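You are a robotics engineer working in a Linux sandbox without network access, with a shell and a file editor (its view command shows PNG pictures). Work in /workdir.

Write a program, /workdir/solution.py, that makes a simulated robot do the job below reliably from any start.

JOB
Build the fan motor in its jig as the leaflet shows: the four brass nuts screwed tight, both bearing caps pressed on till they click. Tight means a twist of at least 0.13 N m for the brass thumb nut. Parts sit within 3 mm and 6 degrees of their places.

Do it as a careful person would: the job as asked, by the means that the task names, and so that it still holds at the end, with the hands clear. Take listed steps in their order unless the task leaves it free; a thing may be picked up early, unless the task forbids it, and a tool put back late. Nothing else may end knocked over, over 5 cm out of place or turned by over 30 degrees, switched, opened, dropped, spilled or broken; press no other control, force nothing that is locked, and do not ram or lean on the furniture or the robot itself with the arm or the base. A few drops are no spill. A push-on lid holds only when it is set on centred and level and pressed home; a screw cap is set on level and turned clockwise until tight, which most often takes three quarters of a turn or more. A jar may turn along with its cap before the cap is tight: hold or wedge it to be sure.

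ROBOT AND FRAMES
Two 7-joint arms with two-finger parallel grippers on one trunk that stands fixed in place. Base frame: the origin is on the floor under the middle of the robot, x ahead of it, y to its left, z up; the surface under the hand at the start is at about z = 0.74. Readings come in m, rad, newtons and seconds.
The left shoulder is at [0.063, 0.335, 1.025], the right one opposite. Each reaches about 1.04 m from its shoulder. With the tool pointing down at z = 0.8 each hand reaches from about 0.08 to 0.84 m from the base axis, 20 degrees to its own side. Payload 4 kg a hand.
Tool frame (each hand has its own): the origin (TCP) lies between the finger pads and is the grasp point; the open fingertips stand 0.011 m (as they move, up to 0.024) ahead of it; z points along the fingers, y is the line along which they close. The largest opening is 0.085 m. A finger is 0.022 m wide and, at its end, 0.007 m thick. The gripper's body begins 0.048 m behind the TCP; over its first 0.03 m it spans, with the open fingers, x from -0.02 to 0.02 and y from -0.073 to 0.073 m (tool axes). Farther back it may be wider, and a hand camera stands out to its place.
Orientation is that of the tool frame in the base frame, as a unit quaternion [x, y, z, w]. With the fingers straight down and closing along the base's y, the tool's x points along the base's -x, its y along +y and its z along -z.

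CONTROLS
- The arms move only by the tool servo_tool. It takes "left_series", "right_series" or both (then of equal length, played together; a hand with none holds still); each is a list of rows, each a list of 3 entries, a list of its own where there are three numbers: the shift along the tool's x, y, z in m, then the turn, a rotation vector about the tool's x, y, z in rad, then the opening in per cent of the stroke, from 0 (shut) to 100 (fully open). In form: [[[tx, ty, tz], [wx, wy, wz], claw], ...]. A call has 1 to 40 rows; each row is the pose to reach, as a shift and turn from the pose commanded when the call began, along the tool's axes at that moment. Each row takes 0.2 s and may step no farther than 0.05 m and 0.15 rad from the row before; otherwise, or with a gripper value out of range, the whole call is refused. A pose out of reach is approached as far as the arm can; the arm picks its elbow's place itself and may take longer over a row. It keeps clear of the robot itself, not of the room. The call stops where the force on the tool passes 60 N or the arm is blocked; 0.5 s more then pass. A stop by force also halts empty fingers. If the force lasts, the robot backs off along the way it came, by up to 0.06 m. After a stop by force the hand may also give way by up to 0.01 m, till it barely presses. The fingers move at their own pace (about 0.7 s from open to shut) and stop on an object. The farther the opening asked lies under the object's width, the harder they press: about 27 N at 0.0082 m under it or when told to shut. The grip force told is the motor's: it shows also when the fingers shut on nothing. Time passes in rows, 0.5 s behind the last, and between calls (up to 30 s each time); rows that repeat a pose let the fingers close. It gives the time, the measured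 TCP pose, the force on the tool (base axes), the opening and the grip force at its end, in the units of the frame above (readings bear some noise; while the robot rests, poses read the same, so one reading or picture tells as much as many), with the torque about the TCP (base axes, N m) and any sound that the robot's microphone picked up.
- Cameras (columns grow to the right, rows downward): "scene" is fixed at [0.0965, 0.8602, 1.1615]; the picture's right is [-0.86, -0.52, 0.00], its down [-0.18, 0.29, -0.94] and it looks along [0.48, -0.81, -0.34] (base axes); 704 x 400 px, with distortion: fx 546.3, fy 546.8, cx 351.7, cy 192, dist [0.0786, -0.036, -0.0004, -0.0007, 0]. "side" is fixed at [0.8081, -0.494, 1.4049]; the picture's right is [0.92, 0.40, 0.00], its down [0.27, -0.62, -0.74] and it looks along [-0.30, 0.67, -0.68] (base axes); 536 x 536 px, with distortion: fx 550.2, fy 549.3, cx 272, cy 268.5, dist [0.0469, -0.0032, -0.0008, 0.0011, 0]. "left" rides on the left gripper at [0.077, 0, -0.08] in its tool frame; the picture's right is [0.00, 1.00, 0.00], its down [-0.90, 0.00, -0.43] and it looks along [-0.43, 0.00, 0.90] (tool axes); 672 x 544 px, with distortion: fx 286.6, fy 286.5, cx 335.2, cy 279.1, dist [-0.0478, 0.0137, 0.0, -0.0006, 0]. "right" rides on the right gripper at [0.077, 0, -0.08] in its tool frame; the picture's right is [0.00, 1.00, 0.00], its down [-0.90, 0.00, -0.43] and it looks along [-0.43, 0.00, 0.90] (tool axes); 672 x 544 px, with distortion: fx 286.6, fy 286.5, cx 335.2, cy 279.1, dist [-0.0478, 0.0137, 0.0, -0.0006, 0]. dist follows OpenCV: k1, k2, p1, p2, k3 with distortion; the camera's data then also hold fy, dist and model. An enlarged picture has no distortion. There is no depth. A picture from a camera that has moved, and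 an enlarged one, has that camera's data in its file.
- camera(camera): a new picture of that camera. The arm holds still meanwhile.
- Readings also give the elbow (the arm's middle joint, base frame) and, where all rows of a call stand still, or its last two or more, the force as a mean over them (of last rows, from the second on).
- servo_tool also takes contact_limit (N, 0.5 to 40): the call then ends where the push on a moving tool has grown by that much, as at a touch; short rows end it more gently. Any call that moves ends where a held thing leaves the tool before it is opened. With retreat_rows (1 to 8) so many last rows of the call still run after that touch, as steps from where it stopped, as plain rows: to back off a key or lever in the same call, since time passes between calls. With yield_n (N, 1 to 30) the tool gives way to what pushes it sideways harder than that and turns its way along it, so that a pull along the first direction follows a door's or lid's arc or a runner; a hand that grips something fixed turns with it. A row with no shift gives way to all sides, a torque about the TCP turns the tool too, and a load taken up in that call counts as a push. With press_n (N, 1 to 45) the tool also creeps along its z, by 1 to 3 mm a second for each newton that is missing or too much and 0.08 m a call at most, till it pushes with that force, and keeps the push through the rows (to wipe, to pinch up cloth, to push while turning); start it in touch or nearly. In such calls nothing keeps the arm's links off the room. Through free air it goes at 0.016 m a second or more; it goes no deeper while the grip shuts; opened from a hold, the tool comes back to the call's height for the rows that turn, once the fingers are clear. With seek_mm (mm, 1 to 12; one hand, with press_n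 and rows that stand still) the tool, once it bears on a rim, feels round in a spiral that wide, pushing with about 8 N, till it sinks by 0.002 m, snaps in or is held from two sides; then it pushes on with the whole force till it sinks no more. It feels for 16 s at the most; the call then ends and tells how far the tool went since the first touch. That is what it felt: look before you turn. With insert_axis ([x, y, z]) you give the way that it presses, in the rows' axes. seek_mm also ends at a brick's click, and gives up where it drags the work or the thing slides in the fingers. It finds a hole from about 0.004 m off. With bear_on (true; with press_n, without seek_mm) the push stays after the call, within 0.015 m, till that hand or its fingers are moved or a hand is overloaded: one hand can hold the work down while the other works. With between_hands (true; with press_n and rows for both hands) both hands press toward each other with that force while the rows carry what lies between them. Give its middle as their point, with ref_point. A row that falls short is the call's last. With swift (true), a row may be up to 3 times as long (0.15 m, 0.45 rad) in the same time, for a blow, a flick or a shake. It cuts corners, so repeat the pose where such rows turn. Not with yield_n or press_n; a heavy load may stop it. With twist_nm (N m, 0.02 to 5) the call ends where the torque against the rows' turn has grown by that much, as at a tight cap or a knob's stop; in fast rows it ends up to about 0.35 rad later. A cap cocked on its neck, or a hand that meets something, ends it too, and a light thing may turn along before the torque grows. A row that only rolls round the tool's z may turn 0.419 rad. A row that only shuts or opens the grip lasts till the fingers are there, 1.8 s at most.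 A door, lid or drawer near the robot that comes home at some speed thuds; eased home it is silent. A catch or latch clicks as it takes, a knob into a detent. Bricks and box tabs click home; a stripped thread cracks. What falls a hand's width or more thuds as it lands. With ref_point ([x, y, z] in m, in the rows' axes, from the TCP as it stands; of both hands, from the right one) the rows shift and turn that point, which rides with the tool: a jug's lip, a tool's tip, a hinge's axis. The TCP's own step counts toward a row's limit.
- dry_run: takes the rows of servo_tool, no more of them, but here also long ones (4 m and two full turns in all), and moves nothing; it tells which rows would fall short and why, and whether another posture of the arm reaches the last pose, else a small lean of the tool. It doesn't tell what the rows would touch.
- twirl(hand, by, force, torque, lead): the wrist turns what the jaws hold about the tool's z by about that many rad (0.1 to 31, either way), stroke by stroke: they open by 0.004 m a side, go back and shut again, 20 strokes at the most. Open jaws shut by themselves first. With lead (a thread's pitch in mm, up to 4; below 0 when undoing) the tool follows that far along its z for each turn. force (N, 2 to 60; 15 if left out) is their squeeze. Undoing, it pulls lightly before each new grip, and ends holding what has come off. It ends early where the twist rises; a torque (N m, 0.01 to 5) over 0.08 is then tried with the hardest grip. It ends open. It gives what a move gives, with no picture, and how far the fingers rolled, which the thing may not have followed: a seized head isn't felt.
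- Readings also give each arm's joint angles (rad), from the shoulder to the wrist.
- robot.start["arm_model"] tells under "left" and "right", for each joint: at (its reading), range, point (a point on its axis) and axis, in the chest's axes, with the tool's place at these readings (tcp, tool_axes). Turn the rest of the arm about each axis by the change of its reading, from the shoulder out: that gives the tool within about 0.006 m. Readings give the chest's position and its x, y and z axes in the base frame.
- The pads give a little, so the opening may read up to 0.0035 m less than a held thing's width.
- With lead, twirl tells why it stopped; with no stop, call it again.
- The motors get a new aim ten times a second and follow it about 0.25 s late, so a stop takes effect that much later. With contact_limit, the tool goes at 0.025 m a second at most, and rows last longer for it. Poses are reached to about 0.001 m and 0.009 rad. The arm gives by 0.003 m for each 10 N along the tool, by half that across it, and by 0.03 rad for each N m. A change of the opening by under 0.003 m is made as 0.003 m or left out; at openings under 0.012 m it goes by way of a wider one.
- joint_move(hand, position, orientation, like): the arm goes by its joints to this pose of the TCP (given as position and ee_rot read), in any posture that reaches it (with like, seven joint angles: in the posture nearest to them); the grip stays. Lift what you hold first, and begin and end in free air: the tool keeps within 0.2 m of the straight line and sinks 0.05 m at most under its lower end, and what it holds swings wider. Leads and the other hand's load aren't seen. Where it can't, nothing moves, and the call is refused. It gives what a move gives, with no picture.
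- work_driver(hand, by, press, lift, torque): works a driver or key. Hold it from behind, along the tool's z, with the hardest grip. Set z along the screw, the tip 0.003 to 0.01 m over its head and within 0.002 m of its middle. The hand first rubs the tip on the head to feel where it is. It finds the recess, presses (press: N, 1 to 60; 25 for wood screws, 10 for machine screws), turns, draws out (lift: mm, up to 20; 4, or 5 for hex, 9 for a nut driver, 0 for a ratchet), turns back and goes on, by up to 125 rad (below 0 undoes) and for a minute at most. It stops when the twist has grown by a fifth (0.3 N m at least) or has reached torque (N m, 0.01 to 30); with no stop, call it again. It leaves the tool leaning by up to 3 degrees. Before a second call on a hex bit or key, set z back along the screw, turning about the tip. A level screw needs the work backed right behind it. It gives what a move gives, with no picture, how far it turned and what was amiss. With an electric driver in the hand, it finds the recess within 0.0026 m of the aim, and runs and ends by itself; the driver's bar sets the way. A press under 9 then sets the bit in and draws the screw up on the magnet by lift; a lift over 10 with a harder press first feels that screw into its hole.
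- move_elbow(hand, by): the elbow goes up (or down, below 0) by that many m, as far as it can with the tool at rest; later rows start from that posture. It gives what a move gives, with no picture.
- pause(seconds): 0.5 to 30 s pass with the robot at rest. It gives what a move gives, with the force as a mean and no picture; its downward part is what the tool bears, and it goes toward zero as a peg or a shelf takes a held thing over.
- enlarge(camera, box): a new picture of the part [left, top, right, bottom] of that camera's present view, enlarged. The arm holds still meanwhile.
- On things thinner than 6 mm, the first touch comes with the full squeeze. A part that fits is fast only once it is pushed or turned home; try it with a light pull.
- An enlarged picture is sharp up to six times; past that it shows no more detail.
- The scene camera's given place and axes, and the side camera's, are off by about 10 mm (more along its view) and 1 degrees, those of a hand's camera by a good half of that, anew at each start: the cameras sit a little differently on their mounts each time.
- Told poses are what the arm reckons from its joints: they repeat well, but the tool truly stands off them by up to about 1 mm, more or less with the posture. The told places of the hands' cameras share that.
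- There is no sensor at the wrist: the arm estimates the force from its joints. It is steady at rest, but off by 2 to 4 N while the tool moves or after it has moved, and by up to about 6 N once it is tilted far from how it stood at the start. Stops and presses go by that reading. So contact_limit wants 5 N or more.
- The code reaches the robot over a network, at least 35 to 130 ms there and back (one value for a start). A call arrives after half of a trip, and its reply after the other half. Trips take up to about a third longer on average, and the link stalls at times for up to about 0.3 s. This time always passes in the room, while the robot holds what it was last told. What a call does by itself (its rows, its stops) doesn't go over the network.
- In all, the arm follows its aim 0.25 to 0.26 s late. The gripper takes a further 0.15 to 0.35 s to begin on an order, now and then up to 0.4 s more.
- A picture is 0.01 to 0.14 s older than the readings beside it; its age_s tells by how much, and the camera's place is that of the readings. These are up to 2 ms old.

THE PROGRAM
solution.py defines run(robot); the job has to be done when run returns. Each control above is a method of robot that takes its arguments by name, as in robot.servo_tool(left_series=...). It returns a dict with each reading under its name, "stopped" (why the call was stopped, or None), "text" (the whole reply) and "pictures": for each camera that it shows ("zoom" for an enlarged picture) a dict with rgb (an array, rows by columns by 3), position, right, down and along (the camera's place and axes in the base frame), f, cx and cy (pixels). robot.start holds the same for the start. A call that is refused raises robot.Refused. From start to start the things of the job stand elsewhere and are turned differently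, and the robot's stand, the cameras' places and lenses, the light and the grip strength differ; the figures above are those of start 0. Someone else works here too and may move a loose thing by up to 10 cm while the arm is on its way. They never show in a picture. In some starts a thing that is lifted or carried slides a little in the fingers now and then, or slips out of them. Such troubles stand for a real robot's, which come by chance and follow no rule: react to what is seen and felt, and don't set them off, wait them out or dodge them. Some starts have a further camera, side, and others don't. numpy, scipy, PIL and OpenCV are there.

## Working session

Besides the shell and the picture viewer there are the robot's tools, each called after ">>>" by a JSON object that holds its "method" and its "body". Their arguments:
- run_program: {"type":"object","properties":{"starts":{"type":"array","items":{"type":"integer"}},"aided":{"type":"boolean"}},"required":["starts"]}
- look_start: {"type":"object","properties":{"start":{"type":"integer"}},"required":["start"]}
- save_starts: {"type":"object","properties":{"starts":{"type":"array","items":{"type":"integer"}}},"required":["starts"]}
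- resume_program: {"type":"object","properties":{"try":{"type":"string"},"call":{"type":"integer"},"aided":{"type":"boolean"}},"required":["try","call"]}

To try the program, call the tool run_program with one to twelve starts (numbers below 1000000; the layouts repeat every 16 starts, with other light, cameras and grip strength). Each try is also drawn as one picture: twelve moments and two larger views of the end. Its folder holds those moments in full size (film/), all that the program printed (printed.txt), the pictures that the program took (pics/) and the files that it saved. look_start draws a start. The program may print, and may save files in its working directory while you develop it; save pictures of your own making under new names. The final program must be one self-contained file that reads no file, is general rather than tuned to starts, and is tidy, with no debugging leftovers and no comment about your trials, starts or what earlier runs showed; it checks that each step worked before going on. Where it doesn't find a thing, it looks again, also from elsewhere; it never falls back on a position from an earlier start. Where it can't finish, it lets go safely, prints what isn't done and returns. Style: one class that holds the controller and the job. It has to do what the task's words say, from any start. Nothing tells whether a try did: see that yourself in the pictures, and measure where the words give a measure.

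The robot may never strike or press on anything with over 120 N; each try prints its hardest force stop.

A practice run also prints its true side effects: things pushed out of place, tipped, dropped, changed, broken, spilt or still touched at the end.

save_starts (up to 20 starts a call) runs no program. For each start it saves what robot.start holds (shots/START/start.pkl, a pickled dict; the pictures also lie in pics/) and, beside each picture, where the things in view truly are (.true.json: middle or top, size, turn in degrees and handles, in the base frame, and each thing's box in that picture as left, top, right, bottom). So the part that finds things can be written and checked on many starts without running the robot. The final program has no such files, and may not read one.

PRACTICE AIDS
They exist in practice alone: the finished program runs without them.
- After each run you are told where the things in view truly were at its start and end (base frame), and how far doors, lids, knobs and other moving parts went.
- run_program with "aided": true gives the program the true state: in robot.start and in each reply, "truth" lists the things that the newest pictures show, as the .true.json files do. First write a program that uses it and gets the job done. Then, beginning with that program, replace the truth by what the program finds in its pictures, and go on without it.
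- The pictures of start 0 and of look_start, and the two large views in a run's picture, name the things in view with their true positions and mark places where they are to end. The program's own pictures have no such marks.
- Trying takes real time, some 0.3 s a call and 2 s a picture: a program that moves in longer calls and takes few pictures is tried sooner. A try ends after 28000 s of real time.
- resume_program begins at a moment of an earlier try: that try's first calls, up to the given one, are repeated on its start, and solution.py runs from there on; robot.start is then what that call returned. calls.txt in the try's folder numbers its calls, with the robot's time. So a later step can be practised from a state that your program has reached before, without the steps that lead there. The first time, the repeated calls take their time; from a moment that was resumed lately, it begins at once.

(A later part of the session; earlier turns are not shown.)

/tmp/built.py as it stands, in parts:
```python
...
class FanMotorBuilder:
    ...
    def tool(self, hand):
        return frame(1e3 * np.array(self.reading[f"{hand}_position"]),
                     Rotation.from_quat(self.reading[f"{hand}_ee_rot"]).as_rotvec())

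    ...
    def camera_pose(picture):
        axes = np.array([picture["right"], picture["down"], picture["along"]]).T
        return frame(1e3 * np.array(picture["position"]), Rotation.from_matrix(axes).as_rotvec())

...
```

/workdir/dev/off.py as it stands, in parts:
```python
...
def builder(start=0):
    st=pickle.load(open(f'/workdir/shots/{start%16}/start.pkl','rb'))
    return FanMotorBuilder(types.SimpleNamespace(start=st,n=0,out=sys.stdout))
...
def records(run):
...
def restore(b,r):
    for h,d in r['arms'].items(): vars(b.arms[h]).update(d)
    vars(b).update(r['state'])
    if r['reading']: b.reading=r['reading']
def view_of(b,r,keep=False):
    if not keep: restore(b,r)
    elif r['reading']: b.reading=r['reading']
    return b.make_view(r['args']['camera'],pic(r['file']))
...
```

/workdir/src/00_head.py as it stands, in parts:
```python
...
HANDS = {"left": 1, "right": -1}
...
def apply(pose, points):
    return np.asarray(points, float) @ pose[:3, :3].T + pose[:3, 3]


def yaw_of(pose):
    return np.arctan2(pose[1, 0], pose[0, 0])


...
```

View /workdir/dev/a.png

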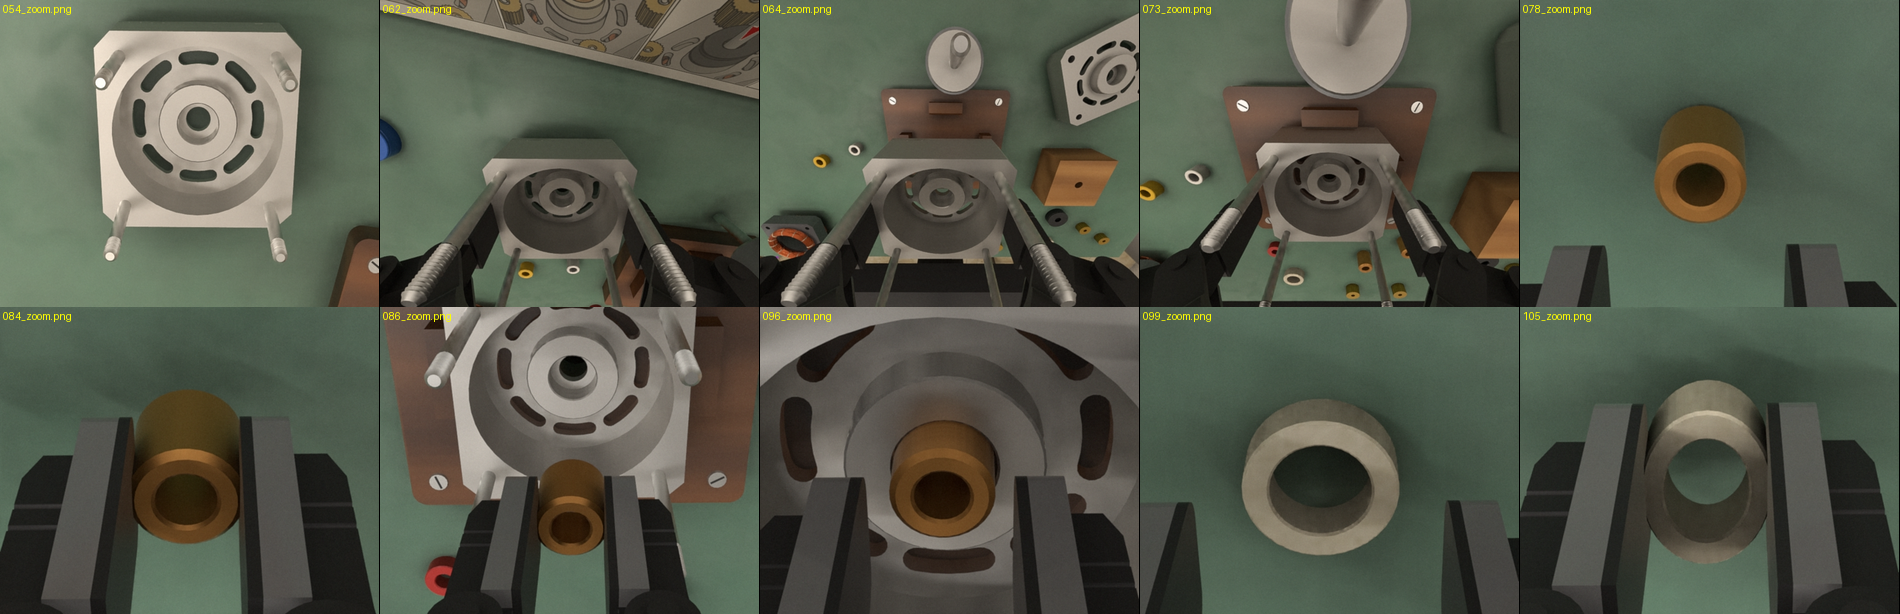

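```bash
cd /workdir && cat > dev/t9.py <<'E'
from off import *
run=sys.argv[1]; b=builder(int(run.split('start')[1])); R=records(run)
rv=lambda T:1e3*Rotation.from_matrix(T[:3,:3]).as_rotvec()
for r in R[int(sys.argv[2]):int(sys.argv[3])]:
    restore(b,r)
    if r['name']=='enlarge':
        v=view_of(b,r); d=inv(v.tool)@b.tool(v.hand); print(r['n'],'  pic',d[:3,3],rv(d),r['pics']['zoom'].get('age_s'),r['file'][-12:])
    for h in HANDS:
        if h+'_series' in r['args']:
            d=inv(b.arms[h].aim)@b.tool(h); print(r['n'],h,len(r['args'][h+'_series']),r['stack'][-4:-2],'meas-aim',d[:3,3],rv(d),'pos',b.tool(h)[:3,3],'q',np.array(b.reading[h+'_joint angles']),b.reading[h+'_ft_force'])
E
python3 dev/t9.py runs/008_start10 2 84; python3 - <<'E'
import sys; sys.path.insert(0,'dev')
from off import *
R=records('runs/008_start10'); print(R[70]['reply']); print(R[67]['pics']); print(R[67]['reply']['truth'][:2])
E
```

```text
3   pic [-1.48 -0.57 -0.33] [-0.24 -3.76  1.03] 0.036 004_zoom.png
4 right 11 ['calibrate_hands', 'move_both'] meas-aim [0.17 0.15 0.3 ] [2.36 1.56 0.67] pos [ 490.1 -520.2 1019.7] q [-0.44  0.41 -0.03  1.43  0.01  1.3   0.01] [-0.1, 1.1, -0.6]
5 left 9 ['calibrate_hands', 'move'] meas-aim [-0.07 -0.43 -0.18] [ 4.25 -0.67 -5.  ] pos [402.7  81.7 933.1] q [ 0.99  0.15  0.41  2.47  0.43 -0.18 -0.42] [2.8, -1.4, -0.3]
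6   pic [1.49 0.54 0.45] [ 0.57 -2.98 -2.25] 0.034 009_zoom.png
7 left 9 ['calibrate_hands', 'move'] meas-aim [0.46 0.62 0.67] [-3.54  1.3  -0.49] pos [521.9  22.8 932.5] q [ 0.07  0.64 -0.65  1.53  0.21  0.86  0.64] [0.4, 0.9, -0.1]
8   pic [1.6  0.38 0.13] [-1.26 -2.52  0.92] 0.03 012_zoom.png
9 left 10 ['calibrate_hands', 'move'] meas-aim [-0.23 -0.89  0.21] [-4.44  4.5  -1.25] pos [564.6  28.4 932.8] q [ 0.23  0.85 -0.7   1.09  0.52  1.37  1.37] [-1.4, 0.2, -0.4]
10   pic [ 0.69 -0.47  0.18] [-1.77  0.85  0.93] 0.033 014_zoom.png
11 left 15 ['calibrate_hands', 'move'] meas-aim [ 0.11 -0.68  0.11] [-1.28  2.52  2.9 ] pos [529.9 -10.7 932.9] q [ 0.46  0.76 -0.35  1.14  0.25  1.28 -0.15] [0.1, 0.3, -0.3]
12   pic [ 1.81  0.7  -0.4 ] [-0.04 -1.03 -1.25] 0.053 017_zoom.png
13 left 15 ['calibrate_hands', 'move'] meas-aim [-0.74 -0.5   0.11] [-1.03  6.24  0.82] pos [535.8  -3.2 932.9] q [ 0.63  0.73  0.03  1.15 -0.01  1.26 -1.57] [-0.9, -0.8, 0.4]
14   pic [ 0.78  1.47 -0.23] [ 2.11 -2.86 -0.72] 0.026 019_zoom.png
15 left 10 ['calibrate_hands', 'move'] meas-aim [-0.14  0.48 -0.36] [-0.81  2.02  2.96] pos [402.4 -21.7 933.3] q [ 0.96  0.43 -0.04  1.77  0.45  0.82 -1.35] [0.1, -2.2, -0.7]
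16   pic [1.64 1.58 0.24] [ 0.69 -2.03  0.81] 0.029 022_zoom.png
17 left 16 ['calibrate_hands', 'move_both'] meas-aim [-0.53 -0.55  0.8 ] [0.77 6.28 3.25] pos [ 489.3  520.3 1019.2] q [-0.26  0.4   0.25  1.44 -0.1   1.3   0.11] [-0.3, -1.1, -0.6]
18 right 14 ['calibrate_hands', 'move'] meas-aim [-0.17 -0.41 -0.58] [-3.27  0.21  0.16] pos [ 398.2 -107.1  921.5] q [ 0.7   0.16  0.14  2.53  0.1  -0.24 -0.1 ] [-0.6, -0.8, -3.8]
19   pic [-1.53 -1.12 -0.67] [-0.04 -1.6  -0.49] 0.045 026_zoom.png
20 right 9 ['calibrate_hands', 'move'] meas-aim [ 0.74 -0.21 -0.12] [ 1.31 -0.44  1.84] pos [495.  -16.4 921.5] q [ 1.31  0.65  0.9   1.65 -0.41  0.84 -0.45] [0.0, -1.2, -0.2]
21   pic [-1.26 -0.33 -0.44] [-0.41 -2.83  1.68] 0.041 029_zoom.png
22 right 10 ['calibrate_hands', 'move'] meas-aim [ 0.23 -0.25  0.17] [-1.75  0.97 -4.55] pos [502.9  23.4 921. ] q [ 1.13  0.85  0.97  1.25 -0.68  1.37 -1.22] [-0.4, -2.2, -0.4]
23   pic [-1.39  0.27 -0.09] [-1.71 -3.42 -1.22] 0.043 031_zoom.png
24 right 15 ['calibrate_hands', 'move'] meas-aim [-0.3  -0.12 -0.43] [3.83 1.15 2.  ] pos [529.5 -21.  921.6] q [ 0.9   0.75  0.63  1.27 -0.44  1.25  0.31] [-1.0, 0.0, 0.0]
25   pic [-1.12 -1.02 -0.47] [ 0.8  -3.1  -1.81] 0.04 034_zoom.png
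26 right 15 ['calibrate_hands', 'move'] meas-aim [ 0.04 -0.15 -0.33] [-0.92 -1.77  1.02] pos [522.5  -9.5 921.5] q [ 0.73  0.7   0.24  1.26 -0.16  1.2   1.69] [-0.7, -2.0, 0.4]
27   pic [ 0.3  -0.92 -0.05] [ 1.74 -0.49  0.45] 0.037 036_zoom.png
28 right 10 ['calibrate_hands', 'move'] meas-aim [ 0.23 -0.32  0.16] [-0.42  0.41 -2.01] pos [ 494.  -141.7  921.1] q [ 0.43  0.42  0.3   1.85 -0.61  0.83  1.53] [1.6, 0.8, -1.6]
29   pic [-0.54 -1.46  0.03] [ 1.28 -2.15  0.9 ] 0.039 039_zoom.png
30 left 12 ['scan', 'move_both'] meas-aim [ 0.39  0.33 -0.13] [ 0.7   2.01 -3.94] pos [ 395.1  179.5 1040.5] q [ 0.35 -0.04 -0.22  1.98  0.23  0.91 -0.69] [0.1, 0.6, 0.0]
30 right 12 ['scan', 'move_both'] meas-aim [ 0.3  -0.25  0.26] [-0.35  1.66  1.97] pos [ 396.6 -220.9 1040.1] q [ 0.75 -0.1   0.28  2.04  0.24  0.9  -0.59] [-1.2, 0.3, -0.7]
31   pic [1.45 1.22 0.34] [ 0.45 -3.02 -0.04] 0.045 042_zoom.png
32   pic [1.45 1.31 0.34] [ 0.54 -3.02 -0.  ] 0.035 043_zoom.png
33   pic [-1.43 -0.69 -0.73] [ 0.23 -3.43  0.08] 0.046 044_zoom.png
34   pic [-1.43 -0.68 -0.73] [ 0.14 -3.42  0.04] 0.046 045_zoom.png
35 left 9 ['scan', 'move_both'] meas-aim [ 0.6  -0.37  0.47] [ 0.7   1.66 -3.94] pos [ 655.5  180.2 1040. ] q [ 0.22  0.51 -0.12  1.26  0.2   1.04 -0.4 ] [1.1, -1.0, 0.1]
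35 right 9 ['scan', 'move_both'] meas-aim [ 0.42 -0.35  0.51] [-0.35 -0.31  1.97] pos [ 656.8 -220.8 1039.9] q [ 0.43  0.49  0.35  1.31 -0.13  1.02 -0.1 ] [-1.4, 0.3, -0.8]
36   pic [1.5  1.4  0.05] [ 0.29 -2.96  0.34] 0.051 047_zoom.png
37   pic [1.53 1.31 0.16] [ 0.33 -3.26  0.24] 0.028 048_zoom.png
38   pic [-1.34 -0.83 -0.25] [-0.11 -4.89 -0.28] 0.039 049_zoom.png
39   pic [-1.24 -0.82 -0.21] [-0.2  -4.89 -0.32] 0.039 050_zoom.png
40 right 12 ['travel', 'move'] meas-aim [ 0.17  0.15 -0.26] [-1.56  2.36 -3.25] pos [ 490.1 -520.2 1020.5] q [-0.08  0.43  0.51  1.44 -0.21  1.33  0.21] [-0.7, -1.6, -1.9]
41 left 6 ['travel', 'move'] meas-aim [ 0.31  0.33 -0.19] [ 0.   -0.    0.25] pos [629.4 122.9 977.9] q [ 0.3   0.78 -0.12  0.92  0.08  1.45 -0.56] [-0.7, 0.1, 1.0]
42   pic [ 1.72  1.73 -0.18] [ 0.74 -3.21  0.95] 0.028 054_zoom.png
43 left 1 ['pick', 'move'] meas-aim [ 0.04 -0.35 -0.12] [-0.16  1.99  1.79] pos [628.4 123.5 977.9] q [ 0.3   0.78 -0.12  0.93  0.08  1.45 -0.56] [-1.0, 0.2, 0.7]
44 left 21 ['pick', 'move'] meas-aim [-0.65 -0.5  -0.03] [ 0.02 -0.2  -0.38] pos [627.7 123.6 873.2] q [ 0.3   0.85 -0.11  1.12  0.09  1.18 -0.56] [-0.2, 0.1, 1.0]
45 left 21 ['pick', 'move'] meas-aim [-0.95  0.1   0.12] [-0.    0.    1.79] pos [627.5 122.9 768.4] q [ 0.29  0.98 -0.12  1.21  0.12  0.95 -0.59] [-0.1, -0.9, 0.5]
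46 left 1 ['pick', 'set_grip'] meas-aim [-0.65  0.26 -0.13] [-1.99 -0.16  1.43] pos [627.5 122.7 768.6] q [ 0.29  0.98 -0.12  1.21  0.12  0.95 -0.59] [0.0, 0.2, 0.7]
47 left 3 ['pick', 'move'] meas-aim [ 0.61  0.64 -0.48] [-1.59 -0.13  1.14] pos [628.6 122.4 781. ] q [ 0.29  0.96 -0.12  1.2   0.12  0.98 -0.58] [-0.4, -0.5, -2.1]
48   pic [ 1.87  1.62 -0.44] [-0.1  -2.95  0.1 ] 0.023 062_zoom.png
49 left 12 ['travel', 'move'] meas-aim [0.07 0.35 0.41] [ 2.27 -5.54 -5.78] pos [527.2 -19.5 862.4] q [ 0.56  0.82 -0.15  1.23  0.12  1.1  -0.72] [-0.9, -0.5, -1.3]
50   pic [ 1.56  1.53 -0.02] [ 0.23 -3.21  0.42] 0.035 064_zoom.png
51 left 1 ['place', 'move'] meas-aim [ 0.49  0.03 -0.84] [0.47 2.41 2.67] pos [527.6 -19.2 863.5] q [ 0.56  0.81 -0.15  1.24  0.12  1.09 -0.72] [0.6, -0.5, -1.7]
52 left 13 ['place', 'move'] meas-aim [ 0.48 -0.37  0.33] [0.47 0.42 0.67] pos [527.6 -18.8 798.2] q [ 0.57  0.9  -0.14  1.3   0.13  0.95 -0.73] [0.1, -1.1, -0.9]
53 left 8 ['place', 'move'] meas-aim [ 1.6   0.74 -3.97] [ 0.47  0.43 -3.33] pos [528.7 -19.9 784.5] q [ 0.57  0.92 -0.13  1.3   0.13  0.93 -0.73] [3.1, -2.8, -1.0]
54 left 8 ['run', 'place'] meas-aim [-0.    0.58  0.2 ] [ 2.38 -1.66 -2.67] pos [528.7 -20.  784.3] q [ 0.57  0.92 -0.13  1.3   0.13  0.93 -0.73] [2.6, -1.8, 5.9]
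55 left 1 ['place', 'set_grip'] meas-aim [-0.    0.28  0.13] [ 1.9  -3.33 -2.14] pos [528.7 -19.9 784.3] q [ 0.57  0.92 -0.13  1.3   0.13  0.93 -0.73] [0.2, -0.3, 0.2]
56 left 4 ['place', 'move'] meas-aim [-1.51 -0.33  4.68] [ 1.52 -2.66 -1.71] pos [527.2 -19.4 794.7] q [ 0.57  0.9  -0.13  1.3   0.13  0.95 -0.73] [-0.1, -1.1, -0.6]
57   pic [ 1.68  1.43 -0.2 ] [-0.1  -3.53  0.18] 0.043 073_zoom.png
58 left 5 ['travel', 'move'] meas-aim [ 0.1  -0.62 -0.09] [ 1.22 -0.13 -1.36] pos [527.3 -19.  863.5] q [ 0.57  0.81 -0.14  1.24  0.11  1.1  -0.72] [-0.3, 0.3, -1.3]
59 left 18 ['travel', 'move'] meas-aim [ 1.22 -0.57  0.94] [ 0.79 -3.92  5.6 ] pos [ 490.9  521.  1019.3] q [-0.39  0.41  0.04  1.42 -0.02  1.31  0.04] [-0.4, -0.4, 1.0]
60 right 15 ['travel', 'move'] meas-aim [-1.3  -0.49  0.21] [ 1.16 -3.83 -3.25] pos [ 430.6 -103.1  813.3] q [ 0.63  0.61  0.12  1.87 -0.11  0.67  0.15] [-0.5, -2.9, -0.9]
61   pic [-0.77 -0.99 -0.38] [ 2.22 -2.96 -0.65] 0.044 078_zoom.png
62 right 1 ['pick', 'move'] meas-aim [ 0.34  0.09 -0.07] [ 0.58 -1.91 -3.25] pos [ 430.7 -103.3  813.5] q [ 0.63  0.61  0.12  1.87 -0.11  0.67  0.15] [-0.7, -2.8, -0.9]
63 right 8 ['pick', 'move'] meas-aim [ 0.12 -0.3   0.56] [ 0.58 -1.91 -3.25] pos [ 430.3 -103.1  773.9] q [ 0.62  0.69  0.1   1.89 -0.12  0.57  0.16] [-1.9, -1.8, 0.1]
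64 right 1 ['pick', 'set_grip'] meas-aim [-0.09 -0.31  0.66] [ 1.05 -3.44 -2.6 ] pos [ 430.1 -103.1  773.6] q [ 0.62  0.69  0.1   1.89 -0.12  0.57  0.16] [-2.2, -2.0, 0.0]
65 right 3 ['pick', 'move'] meas-aim [ 0.08  0.13 -0.37] [ 0.84 -2.75 -2.08] pos [ 430.4 -103.3  786.4] q [ 0.62  0.66  0.11  1.89 -0.12  0.6   0.15] [-0.1, -2.6, -1.9]
66   pic [-1.03 -0.77 -0.38] [ 2.01 -3.01 -0.79] 0.043 084_zoom.png
67 right 10 ['travel', 'move'] meas-aim [-0.57 -0.47 -0.46] [ 0.11 -1.71  0.44] pos [530.3 -21.3 871.4] q [ 0.73  0.76  0.28  1.33 -0.22  1.08 -0.42] [-0.8, -1.8, -0.6]
68   pic [-1.15 -0.85 -0.44] [ 0.93 -3.28  0.77] 0.023 086_zoom.png
69 right 1 ['place', 'move'] meas-aim [ 0.24  0.43 -0.5 ] [-2.23 -2.56  0.44] pos [530.3 -21.4 871.6] q [ 0.73  0.76  0.28  1.33 -0.22  1.08 -0.42] [-1.0, -1.8, -0.6]
70 right 14 ['place', 'move'] meas-aim [-0.56 -0.16  0.09] [-0.22  5.43  0.42] pos [529.5 -20.8 805.5] q [ 0.72  0.84  0.26  1.41 -0.24  0.92 -0.41] [1.4, -2.1, -2.3]
71 right 7 ['place', 'move'] meas-aim [  0.05  -0.32 -13.11] [-0.21  7.43  0.42] pos [530.1 -20.7 802.7] q [ 0.72  0.84  0.25  1.41 -0.24  0.91 -0.41] [-0.5, -0.7, -1.0]
72 right 8 ['run', 'place'] meas-aim [ 0.43 -0.51  0.  ] [1.84 9.94 0.33] pos [530.5 -20.4 802.7] q [ 0.72  0.84  0.25  1.41 -0.24  0.91 -0.41] [-2.9, -1.7, 8.6]
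73 right 8 ['run', 'place'] meas-aim [-2.26 -1.08  9.1 ] [-0.53  3.95 -1.73] pos [528.  -19.6 793.6] q [ 0.72  0.85  0.25  1.42 -0.24  0.89 -0.41] [0.3, -2.2, 0.6]
74 right 1 ['place', 'set_grip'] meas-aim [ 0.  -0.7 -0. ] [-0.43  3.16 -1.39] pos [528.  -19.6 793.6] q [ 0.72  0.85  0.25  1.42 -0.24  0.89 -0.41] [-0.2, -1.4, 0.1]
75 right 4 ['place', 'move'] meas-aim [-0.2  -0.46 -0.4 ] [-0.34  2.53 -1.11] pos [527.8 -19.6 809. ] q [ 0.72  0.83  0.25  1.41 -0.23  0.92 -0.41] [1.0, -1.3, -1.1]
76   pic [-1.36 -0.81 -0.62] [ 0.56 -2.04  0.64] 0.029 096_zoom.png
77 right 5 ['travel', 'move'] meas-aim [-0.33 -0.3   0.13] [-0.27  2.02 -0.89] pos [527.6 -19.6 877.1] q [ 0.73  0.74  0.27  1.34 -0.2   1.08 -0.44] [0.3, -0.6, -0.6]
78 right 11 ['travel', 'move'] meas-aim [ 0.57 -0.43 -0.02] [-2.35  1.57  0.26] pos [ 340.4 -201.2  792.1] q [ 0.5   0.49  0.09  2.3  -0.11  0.36  0.08] [0.7, 0.3, -1.4]
79   pic [-1.06 -1.15 -0.29] [ 0.97 -2.91  0.62] 0.021 099_zoom.png
80 right 1 ['pick', 'move'] meas-aim [0.66 0.2  0.09] [-2.35  1.57  0.26] pos [ 338.5 -202.2  792. ] q [ 0.5   0.49  0.09  2.3  -0.11  0.35  0.08] [2.2, 0.1, 0.1]
81 right 6 ['pick', 'move'] meas-aim [0.51 0.57 0.41] [-3.92 -0.78  0.26] pos [ 338.5 -202.6  764.8] q [ 0.47  0.57  0.07  2.32 -0.13  0.25  0.09] [0.2, -2.2, 0.8]
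82 right 1 ['pick', 'set_grip'] meas-aim [0.37 0.28 0.07] [-1.57  1.73  0.21] pos [ 338.5 -202.5  765. ] q [ 0.47  0.57  0.07  2.32 -0.13  0.25  0.09] [0.0, -2.1, 0.9]
83 right 3 ['pick', 'move'] meas-aim [-0.09 -0.07  0.54] [-2.82 -0.97  0.17] pos [ 338.1 -202.4  776.5] q [ 0.49  0.53  0.07  2.31 -0.12  0.3   0.09] [-0.1, -0.6, -1.6]
84   pic [-1.13 -0.66 -0.27] [-0.47 -3.65  0.11] 0.048 105_zoom.png
{'stopped': "stopped in row 4 (right hand): the force on the tool changed by as much as was asked; the commanded pose now lies on the row's line, as far along as the tool got", 'text': "clock: 150.7\nleft_position: [0.4908, 0.5208, 1.0193]\nleft_ee_rot: [0.981, 0.196, -0.002, 0.0]\nleft_ft_force: [-1.2, -0.8, 0.5]\nleft_torque: [0.17, -0.29, -0.36]\nleft_grip_width: 0.0853\nleft_grasp_force: 0.0\nleft_joint angles: [-0.393, 0.412, 0.04, 1.422, -0.016, 1.311, 0.038]\nleft_elbow: [0.2139, 0.399, 1.4102]\nright_position: [0.5301, -0.0207, 0.8027]\nright_ee_rot: [1.0, -0.002, 0.004, -0.002]\nright_ft_force: [-0.5, -0.7, -1.0]\nright_torque: [0.13, -0.12, 0.21]\nright_grip_width: 0.0156\nright_grasp_force: 44.1\nright_joint angles: [0.721, 0.843, 0.253, 1.407, -0.237, 0.913, -0.407]\nright_elbow: [0.3009, -0.1259, 1.3029]\nright joints allow a turn about the tool's z of: [3.142, -4.363]\nchest position: [-0.0, 0.0001, 1.0249]\nchest axes: [[1.0, 0.0, 0.0], [0.0, 1.0, 0.0], [0.0, 0.0, 1.0]]\nstopped in row 4 (right hand): the force on the tool changed by as much as was asked; the commanded pose now lies on the row's line, as far along as the tool got", 'clock': 150.7, 'left_position': [0.4908, 0.5208, 1.0193], 'left_ee_rot': [0.981, 0.196, -0.002, 0.0], 'left_ft_force': [-1.2, -0.8, 0.5], 'left_torque': [0.17, -0.29, -0.36], 'left_grip_width': 0.0853, 'left_grasp_force': 0.0, 'left_joint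 angles': [-0.393, 0.412, 0.04, 1.422, -0.016, 1.311, 0.038], 'left_elbow': [0.2139, 0.399, 1.4102], 'right_position': [0.5301, -0.0207, 0.8027], 'right_ee_rot': [1.0, -0.002, 0.004, -0.002], 'right_ft_force': [-0.5, -0.7, -1.0], 'right_torque': [0.13, -0.12, 0.21], 'right_grip_width': 0.0156, 'right_grasp_force': 44.1, 'right_joint angles': [0.721, 0.843, 0.253, 1.407, -0.237, 0.913, -0.407], 'right_elbow': [0.3009, -0.1259, 1.3029], "right joints allow a turn about the tool's z of": [3.142, -4.363], 'chest position': [-0.0, 0.0001, 1.0249], 'chest axes': [[1.0, 0.0, 0.0], [0.0, 1.0, 0.0], [0.0, 0.0, 1.0]], 'stopped in row 4 (right hand)': "the force on the tool changed by as much as was asked; the commanded pose now lies on the row's line, as far along as the tool got", 'truth': [{'name': 'studded end bell', 'centre': [0.529, -0.019, 0.796], 'size': [0.076, 0.076, 0.08], 'yaw': 90.0, 'tilt': 0, 'foot_top_z': [0.756, 0.836]}, {'name': 'front end bell', 'centre': [0.607, -0.174, 0.756], 'size': [0.076, 0.076, 0.033], 'yaw': -63.0, 'tilt': 0, 'foot_top_z': [0.74, 0.773]}, {'name': 'sleeve bearing', 'centre': [0.405, -0.059, 0.748], 'size': [0.016, 0.016, 0.017], 'yaw': -81.0, 'tilt': 0, 'foot_top_z': [0.74, 0.757]}, {'name': 'felt oil ring', 'centre': [0.364, 0.027, 0.744], 'size': [0.026, 0.026, 0.008], 'yaw': -40.0, 'tilt': 0, 'foot_top_z': [0.74, 0.748]}, {'name': 'sleeve bearing', 'centre': [0.531, -0.02, 0.777], 'size': [0.016, 0.016, 0.017], 'yaw': 18.0, 'tilt': 1, 'foot_top_z': [0.769, 0.786]}, {'name': 'felt oil ring', 'centre': [0.339, -0.202, 0.744], 'size': [0.026, 0.026, 0.008], 'yaw': 118.0, 'tilt': 0, 'foot_top_z': [0.74, 0.748]}, {'name': 'wound stator', 'centre': [0.371, 0.216, 0.758], 'size': [0.076, 0.076, 0.036], 'yaw': -91.0, 'tilt': 0, 'foot_top_z': [0.74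, 0.776]}, {'name': 'motor rotor', 'centre': [0.612, -0.027, 0.799], 'size': [0.044, 0.044, 0.118], 'yaw': -57.0, 'tilt': 0, 'foot_top_z': [0.74, 0.858]}, {'name': 'nylon spacer', 'centre': [0.521, 0.095, 0.745], 'size': [0.014, 0.014, 0.01], 'yaw': -168.0, 'tilt': 0, 'foot_top_z': [0.74, 0.75]}, {'name': 'thrust ring', 'centre': [0.418, 0.043, 0.744], 'size': [0.018, 0.018, 0.007], 'yaw': 117.0, 'tilt': 0, 'foot_top_z': [0.74, 0.747]}, {'name': 'oil slinger', 'centre': [0.503, 0.145, 0.744], 'size': [0.016, 0.016, 0.009], 'yaw': 171.0, 'tilt': 0, 'foot_top_z': [0.74, 0.749]}, {'name': 'blue bearing cap', 'centre': [0.641, 0.261, 0.745], 'size': [0.031, 0.031, 0.01], 'yaw': 155.0, 'tilt': 0, 'foot_top_z': [0.74, 0.75]}, {'name': 'black bearing cap', 'centre': [0.402, -0.201, 0.745], 'size': [0.031, 0.031, 0.01], 'yaw': 110.0, 'tilt': 0, 'foot_top_z': [0.74, 0.75]}, {'name': 'brass thumb nut', 'centre': [0.331, -0.05, 0.745], 'size': [0.018, 0.018, 0.01], 'yaw': -143.0, 'tilt': 0, 'foot_top_z': [0.74, 0.75]}, {'name': 'brass thumb nut', 'centre': [0.333, -0.114, 0.745], 'size': [0.018, 0.018, 0.01], 'yaw': 132.0, 'tilt': 0, 'foot_top_z': [0.74, 0.75]}, {'name': 'brass thumb nut', 'centre': [0.352, -0.297, 0.745], 'size': [0.018, 0.018, 0.01], 'yaw': 180.0, 'tilt': 0, 'foot_top_z': [0.74, 0.75]}]}
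{'zoom': {'position': array([ 0.61, -0.02,  0.95]), 'right': array([-0., -1., -0.]), 'down': array([-0.9 ,  0.  ,  0.43]), 'along': array([-0.43,  0.  , -0.9 ]), 'f': 1064.9, 'cx': 368.6, 'cy': 164.9, 'age_s': 0.023}}
[{'name': 'studded end bell', 'centre': [0.529, -0.019, 0.796], 'size': [0.076, 0.076, 0.08], 'yaw': 90.0, 'tilt': 0, 'foot_top_z': [0.756, 0.836]}, {'name': 'front end bell', 'centre': [0.607, -0.174, 0.756], 'size': [0.076, 0.076, 0.033], 'yaw': -63.0, 'tilt': 0, 'foot_top_z': [0.74, 0.773]}]
```

```bash
cd /workdir && sed -n 52,58p runs/008_start10/calls.txt | cut -c1-300; python3 - <<'E'
import sys; sys.path.insert(0,'dev')
from off import *
R=records('runs/008_start10')
for k in (53,54,55): print(R[k]['n'],R[k]['reply']['clock'],[1e3*np.array(r[0]) for r in R[k]['args']['left_series']][-4:],R[k]['reply']['text'].split('chest axes')[1][50:])
np.set_printoptions(precision=3)
for run in ('runs/008_start10','runs/007_start0','runs/007_start1'):
  b=builder(int(run.split('start')[1])); R=records(run)
  for h in HANDS:
    b.reading=b.robot.start; D=[(b.tool(h),b.camera_pose(b.robot.start['pictures'][h]))]
    for r in R:
        if r['name']=='enlarge' and r['args']['camera']==h and r['reading']:
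            b.reading=r['reading']; D.append((b.tool(h),b.camera_pose(r['pics']['zoom'])))
    A=np.vstack([np.c_[T[:3,:3],np.eye(3)] for T,C in D]); y=np.concatenate([C[:3,3]-T[:3,3] for T,C in D]); x=np.linalg.lstsq(A,y,rcond=None)[0]
    print(run,h,len(D),x,(A@x-y).std())
    if '008' in run:
      for T,C in D: print('    ',T[:3,3].round(),round(yaw_of(T),2),C[:3,3]-apply(T,(77,0,-80)),(inv(T)@C)[:3,2],(inv(T)@C)[:3,0])
E
```

```text
52 118.9 s servo_tool
53 121.5 s servo_tool
54 123.7 s servo_tool
55 125.3 s servo_tool
56 126.7 s servo_tool
57 126.7 s enlarge
58 128.6 s servo_tool
54 123.7 [array([-0., -0., -0.]), array([-0., -0., -0.]), array([-0., -0., -0.]), array([-0., -0., -0.])] 0]]
55 125.3 [array([ 0., -0.,  0.])] 0]]
56 126.7 [array([ 0.01,  0.02, -5.  ]), array([  0.03,   0.04, -10.  ]), array([  0.04,   0.05, -15.  ]), array([  0.04,   0.05, -15.  ])] 0]]
runs/008_start10 left 16 [ 76.918  -0.07  -80.132  -0.982   0.635   0.223] 0.16529908569501764
     [ 513.  180. 1026.] -3.14 [-0.84   0.64   0.354] [-0.431  0.     0.902] [ 0.  1. -0.]
     [ 560.  200. 1040.] -0.0 [-1.012  0.647  0.065] [-0.43  -0.001  0.903] [-0.     1.     0.001]
     [403.  82. 933.] -0.62 [-1.231  0.54   0.213] [-0.429 -0.001  0.903] [-0.002  1.    -0.   ]
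     [522.  23. 932.] -1.33 [-0.593  0.976  0.354] [-0.429 -0.001  0.903] [0.001 1.    0.001]
     [565.  28. 933.] -2.23 [-1.126  0.565  0.455] [-0.432 -0.001  0.902] [0.001 1.    0.002]
     [530. -11. 933.] -0.63 [-0.891  0.533  0.006] [-0.431 -0.001  0.903] [-0.001  1.     0.   ]
     [536.  -3. 933.] 0.97 [-0.82   0.379  0.321] [-0.429  0.001  0.903] [-0.001  1.    -0.002]
     [402. -22. 933.] 0.07 [-1.196  0.93   0.357] [-0.43   0.001  0.903] [ 0.001  1.    -0.001]
     [ 395.  180. 1040.] 0.0 [-1.095  0.553  0.557] [-0.429  0.     0.903] [-0.  1. -0.]
     [ 395.  180. 1040.] 0.0 [-1.095  0.653  0.557] [-0.429  0.     0.903] [-0.  1. -0.]
     [ 656.  180. 1040.] 0.0 [-1.031  0.753  0.273] [-0.429  0.     0.903] [ 0.  1. -0.]
     [ 656.  180. 1040.] 0.0 [-1.131  0.653  0.373] [-0.429  0.     0.903] [ 0.  1. -0.]
     [629. 123. 978.] 0.16 [-1.29   0.971  0.4  ] [-0.429  0.001  0.903] [ 0.001  1.    -0.001]
     [629. 122. 781.] 0.16 [-1.377  0.711  0.113] [-0.429 -0.     0.903] [-0.  1.  0.]
     [527. -20. 862.] 0.0 [-0.96   0.886  0.554] [-0.429  0.     0.903] [ 0.  1. -0.]
     [527. -19. 795.] 0.0 [-1.1   0.74  0.4 ] [-0.428 -0.     0.904] [-0.  1.  0.]
runs/008_start10 right 18 [ 76.865   0.066 -80.136   0.58   -0.328   0.572] 0.18918640486146412
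     [ 423. -180. 1083.] -3.14 [ 0.5  -0.36  0.7 ] [-0.432  0.001  0.902] [ 0.     1.    -0.001]
     [ 560. -200. 1040.] -0.0 [ 0.388 -0.219  0.865] [-0.428  0.     0.904] [ 0.001  1.    -0.   ]
     [ 398. -107.  922.] 0.58 [ 0.913 -0.441  0.707] [-0.43  -0.     0.903] [-0.001  1.    -0.   ]
     [495. -16. 922.] -0.12 [0.312 0.015 0.64 ] [-0.429  0.001  0.903] [0.002 1.    0.   ]
     [503.  23. 921.] -1.01 [ 0.58  -0.302  0.925] [-0.428 -0.002  0.904] [-0.001  1.     0.001]
     [530. -21. 922.] 0.58 [ 0.711 -0.506  0.513] [-0.429  0.     0.904] [-0.002  1.    -0.001]
     [522. -10. 922.] 2.18 [ 0.878 -0.469  0.737] [-0.431  0.002  0.902] [ 0.     1.    -0.002]
     [ 494. -142.  921.] 1.28 [ 0.815 -0.757  0.829] [-0.429  0.002  0.903] [ 0.001  1.    -0.002]
     [ 397. -221. 1040.] -0.0 [ 0.469 -0.376  0.473] [-0.428  0.     0.904] [-0.  1. -0.]
     [ 397. -221. 1040.] -0.0 [ 0.469 -0.376  0.473] [-0.428  0.     0.904] [-0.  1. -0.]
     [ 657. -221. 1040.] -0.0 [ 0.069 -0.576  0.961] [-0.427 -0.     0.904] [-0.  1. -0.]
     [ 657. -221. 1040.] -0.0 [-0.031 -0.576  0.961] [-0.427 -0.     0.904] [-0.  1. -0.]
     [ 431. -103.  813.] 0.59 [ 0.311 -0.48   0.595] [-0.429  0.002  0.903] [-0.001  1.    -0.002]
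     [ 430. -103.  786.] 0.59 [ 0.411 -0.18   0.595] [-0.429  0.002  0.903] [-0.001  1.    -0.002]
     [530. -21. 871.] -0.0 [ 0.341 -0.432  0.555] [-0.428  0.001  0.904] [ 0.001  1.    -0.001]
     [528. -20. 809.] -0.0 [ 0.643 -0.425  0.288] [-0.43   0.001  0.903] [ 0.001  1.    -0.001]
     [ 340. -201.  792.] 0.39 [ 0.542 -0.574  0.679] [-0.429  0.001  0.903] [ 0.001  1.    -0.001]
     [ 338. -202.  776.] 0.39 [ 0.416 -0.262  0.761] [-0.428 -0.     0.904] [0. 1. 0.]
runs/007_start0 left 18 [ 76.917  -0.028 -79.593  -1.083   0.53    0.774] 0.1585325112552639
runs/007_start0 right 18 [ 76.963   0.013 -80.099   0.662  -0.162   0.54 ] 0.21355353514877906
runs/007_start1 left 12 [ 75.989  -0.002 -77.673   0.893  -0.149   0.78 ] 0.21066114689699433
runs/007_start1 right 12 [ 77.022  -0.217 -80.046  -0.531  -0.009   0.441] 0.25180948115944235
```

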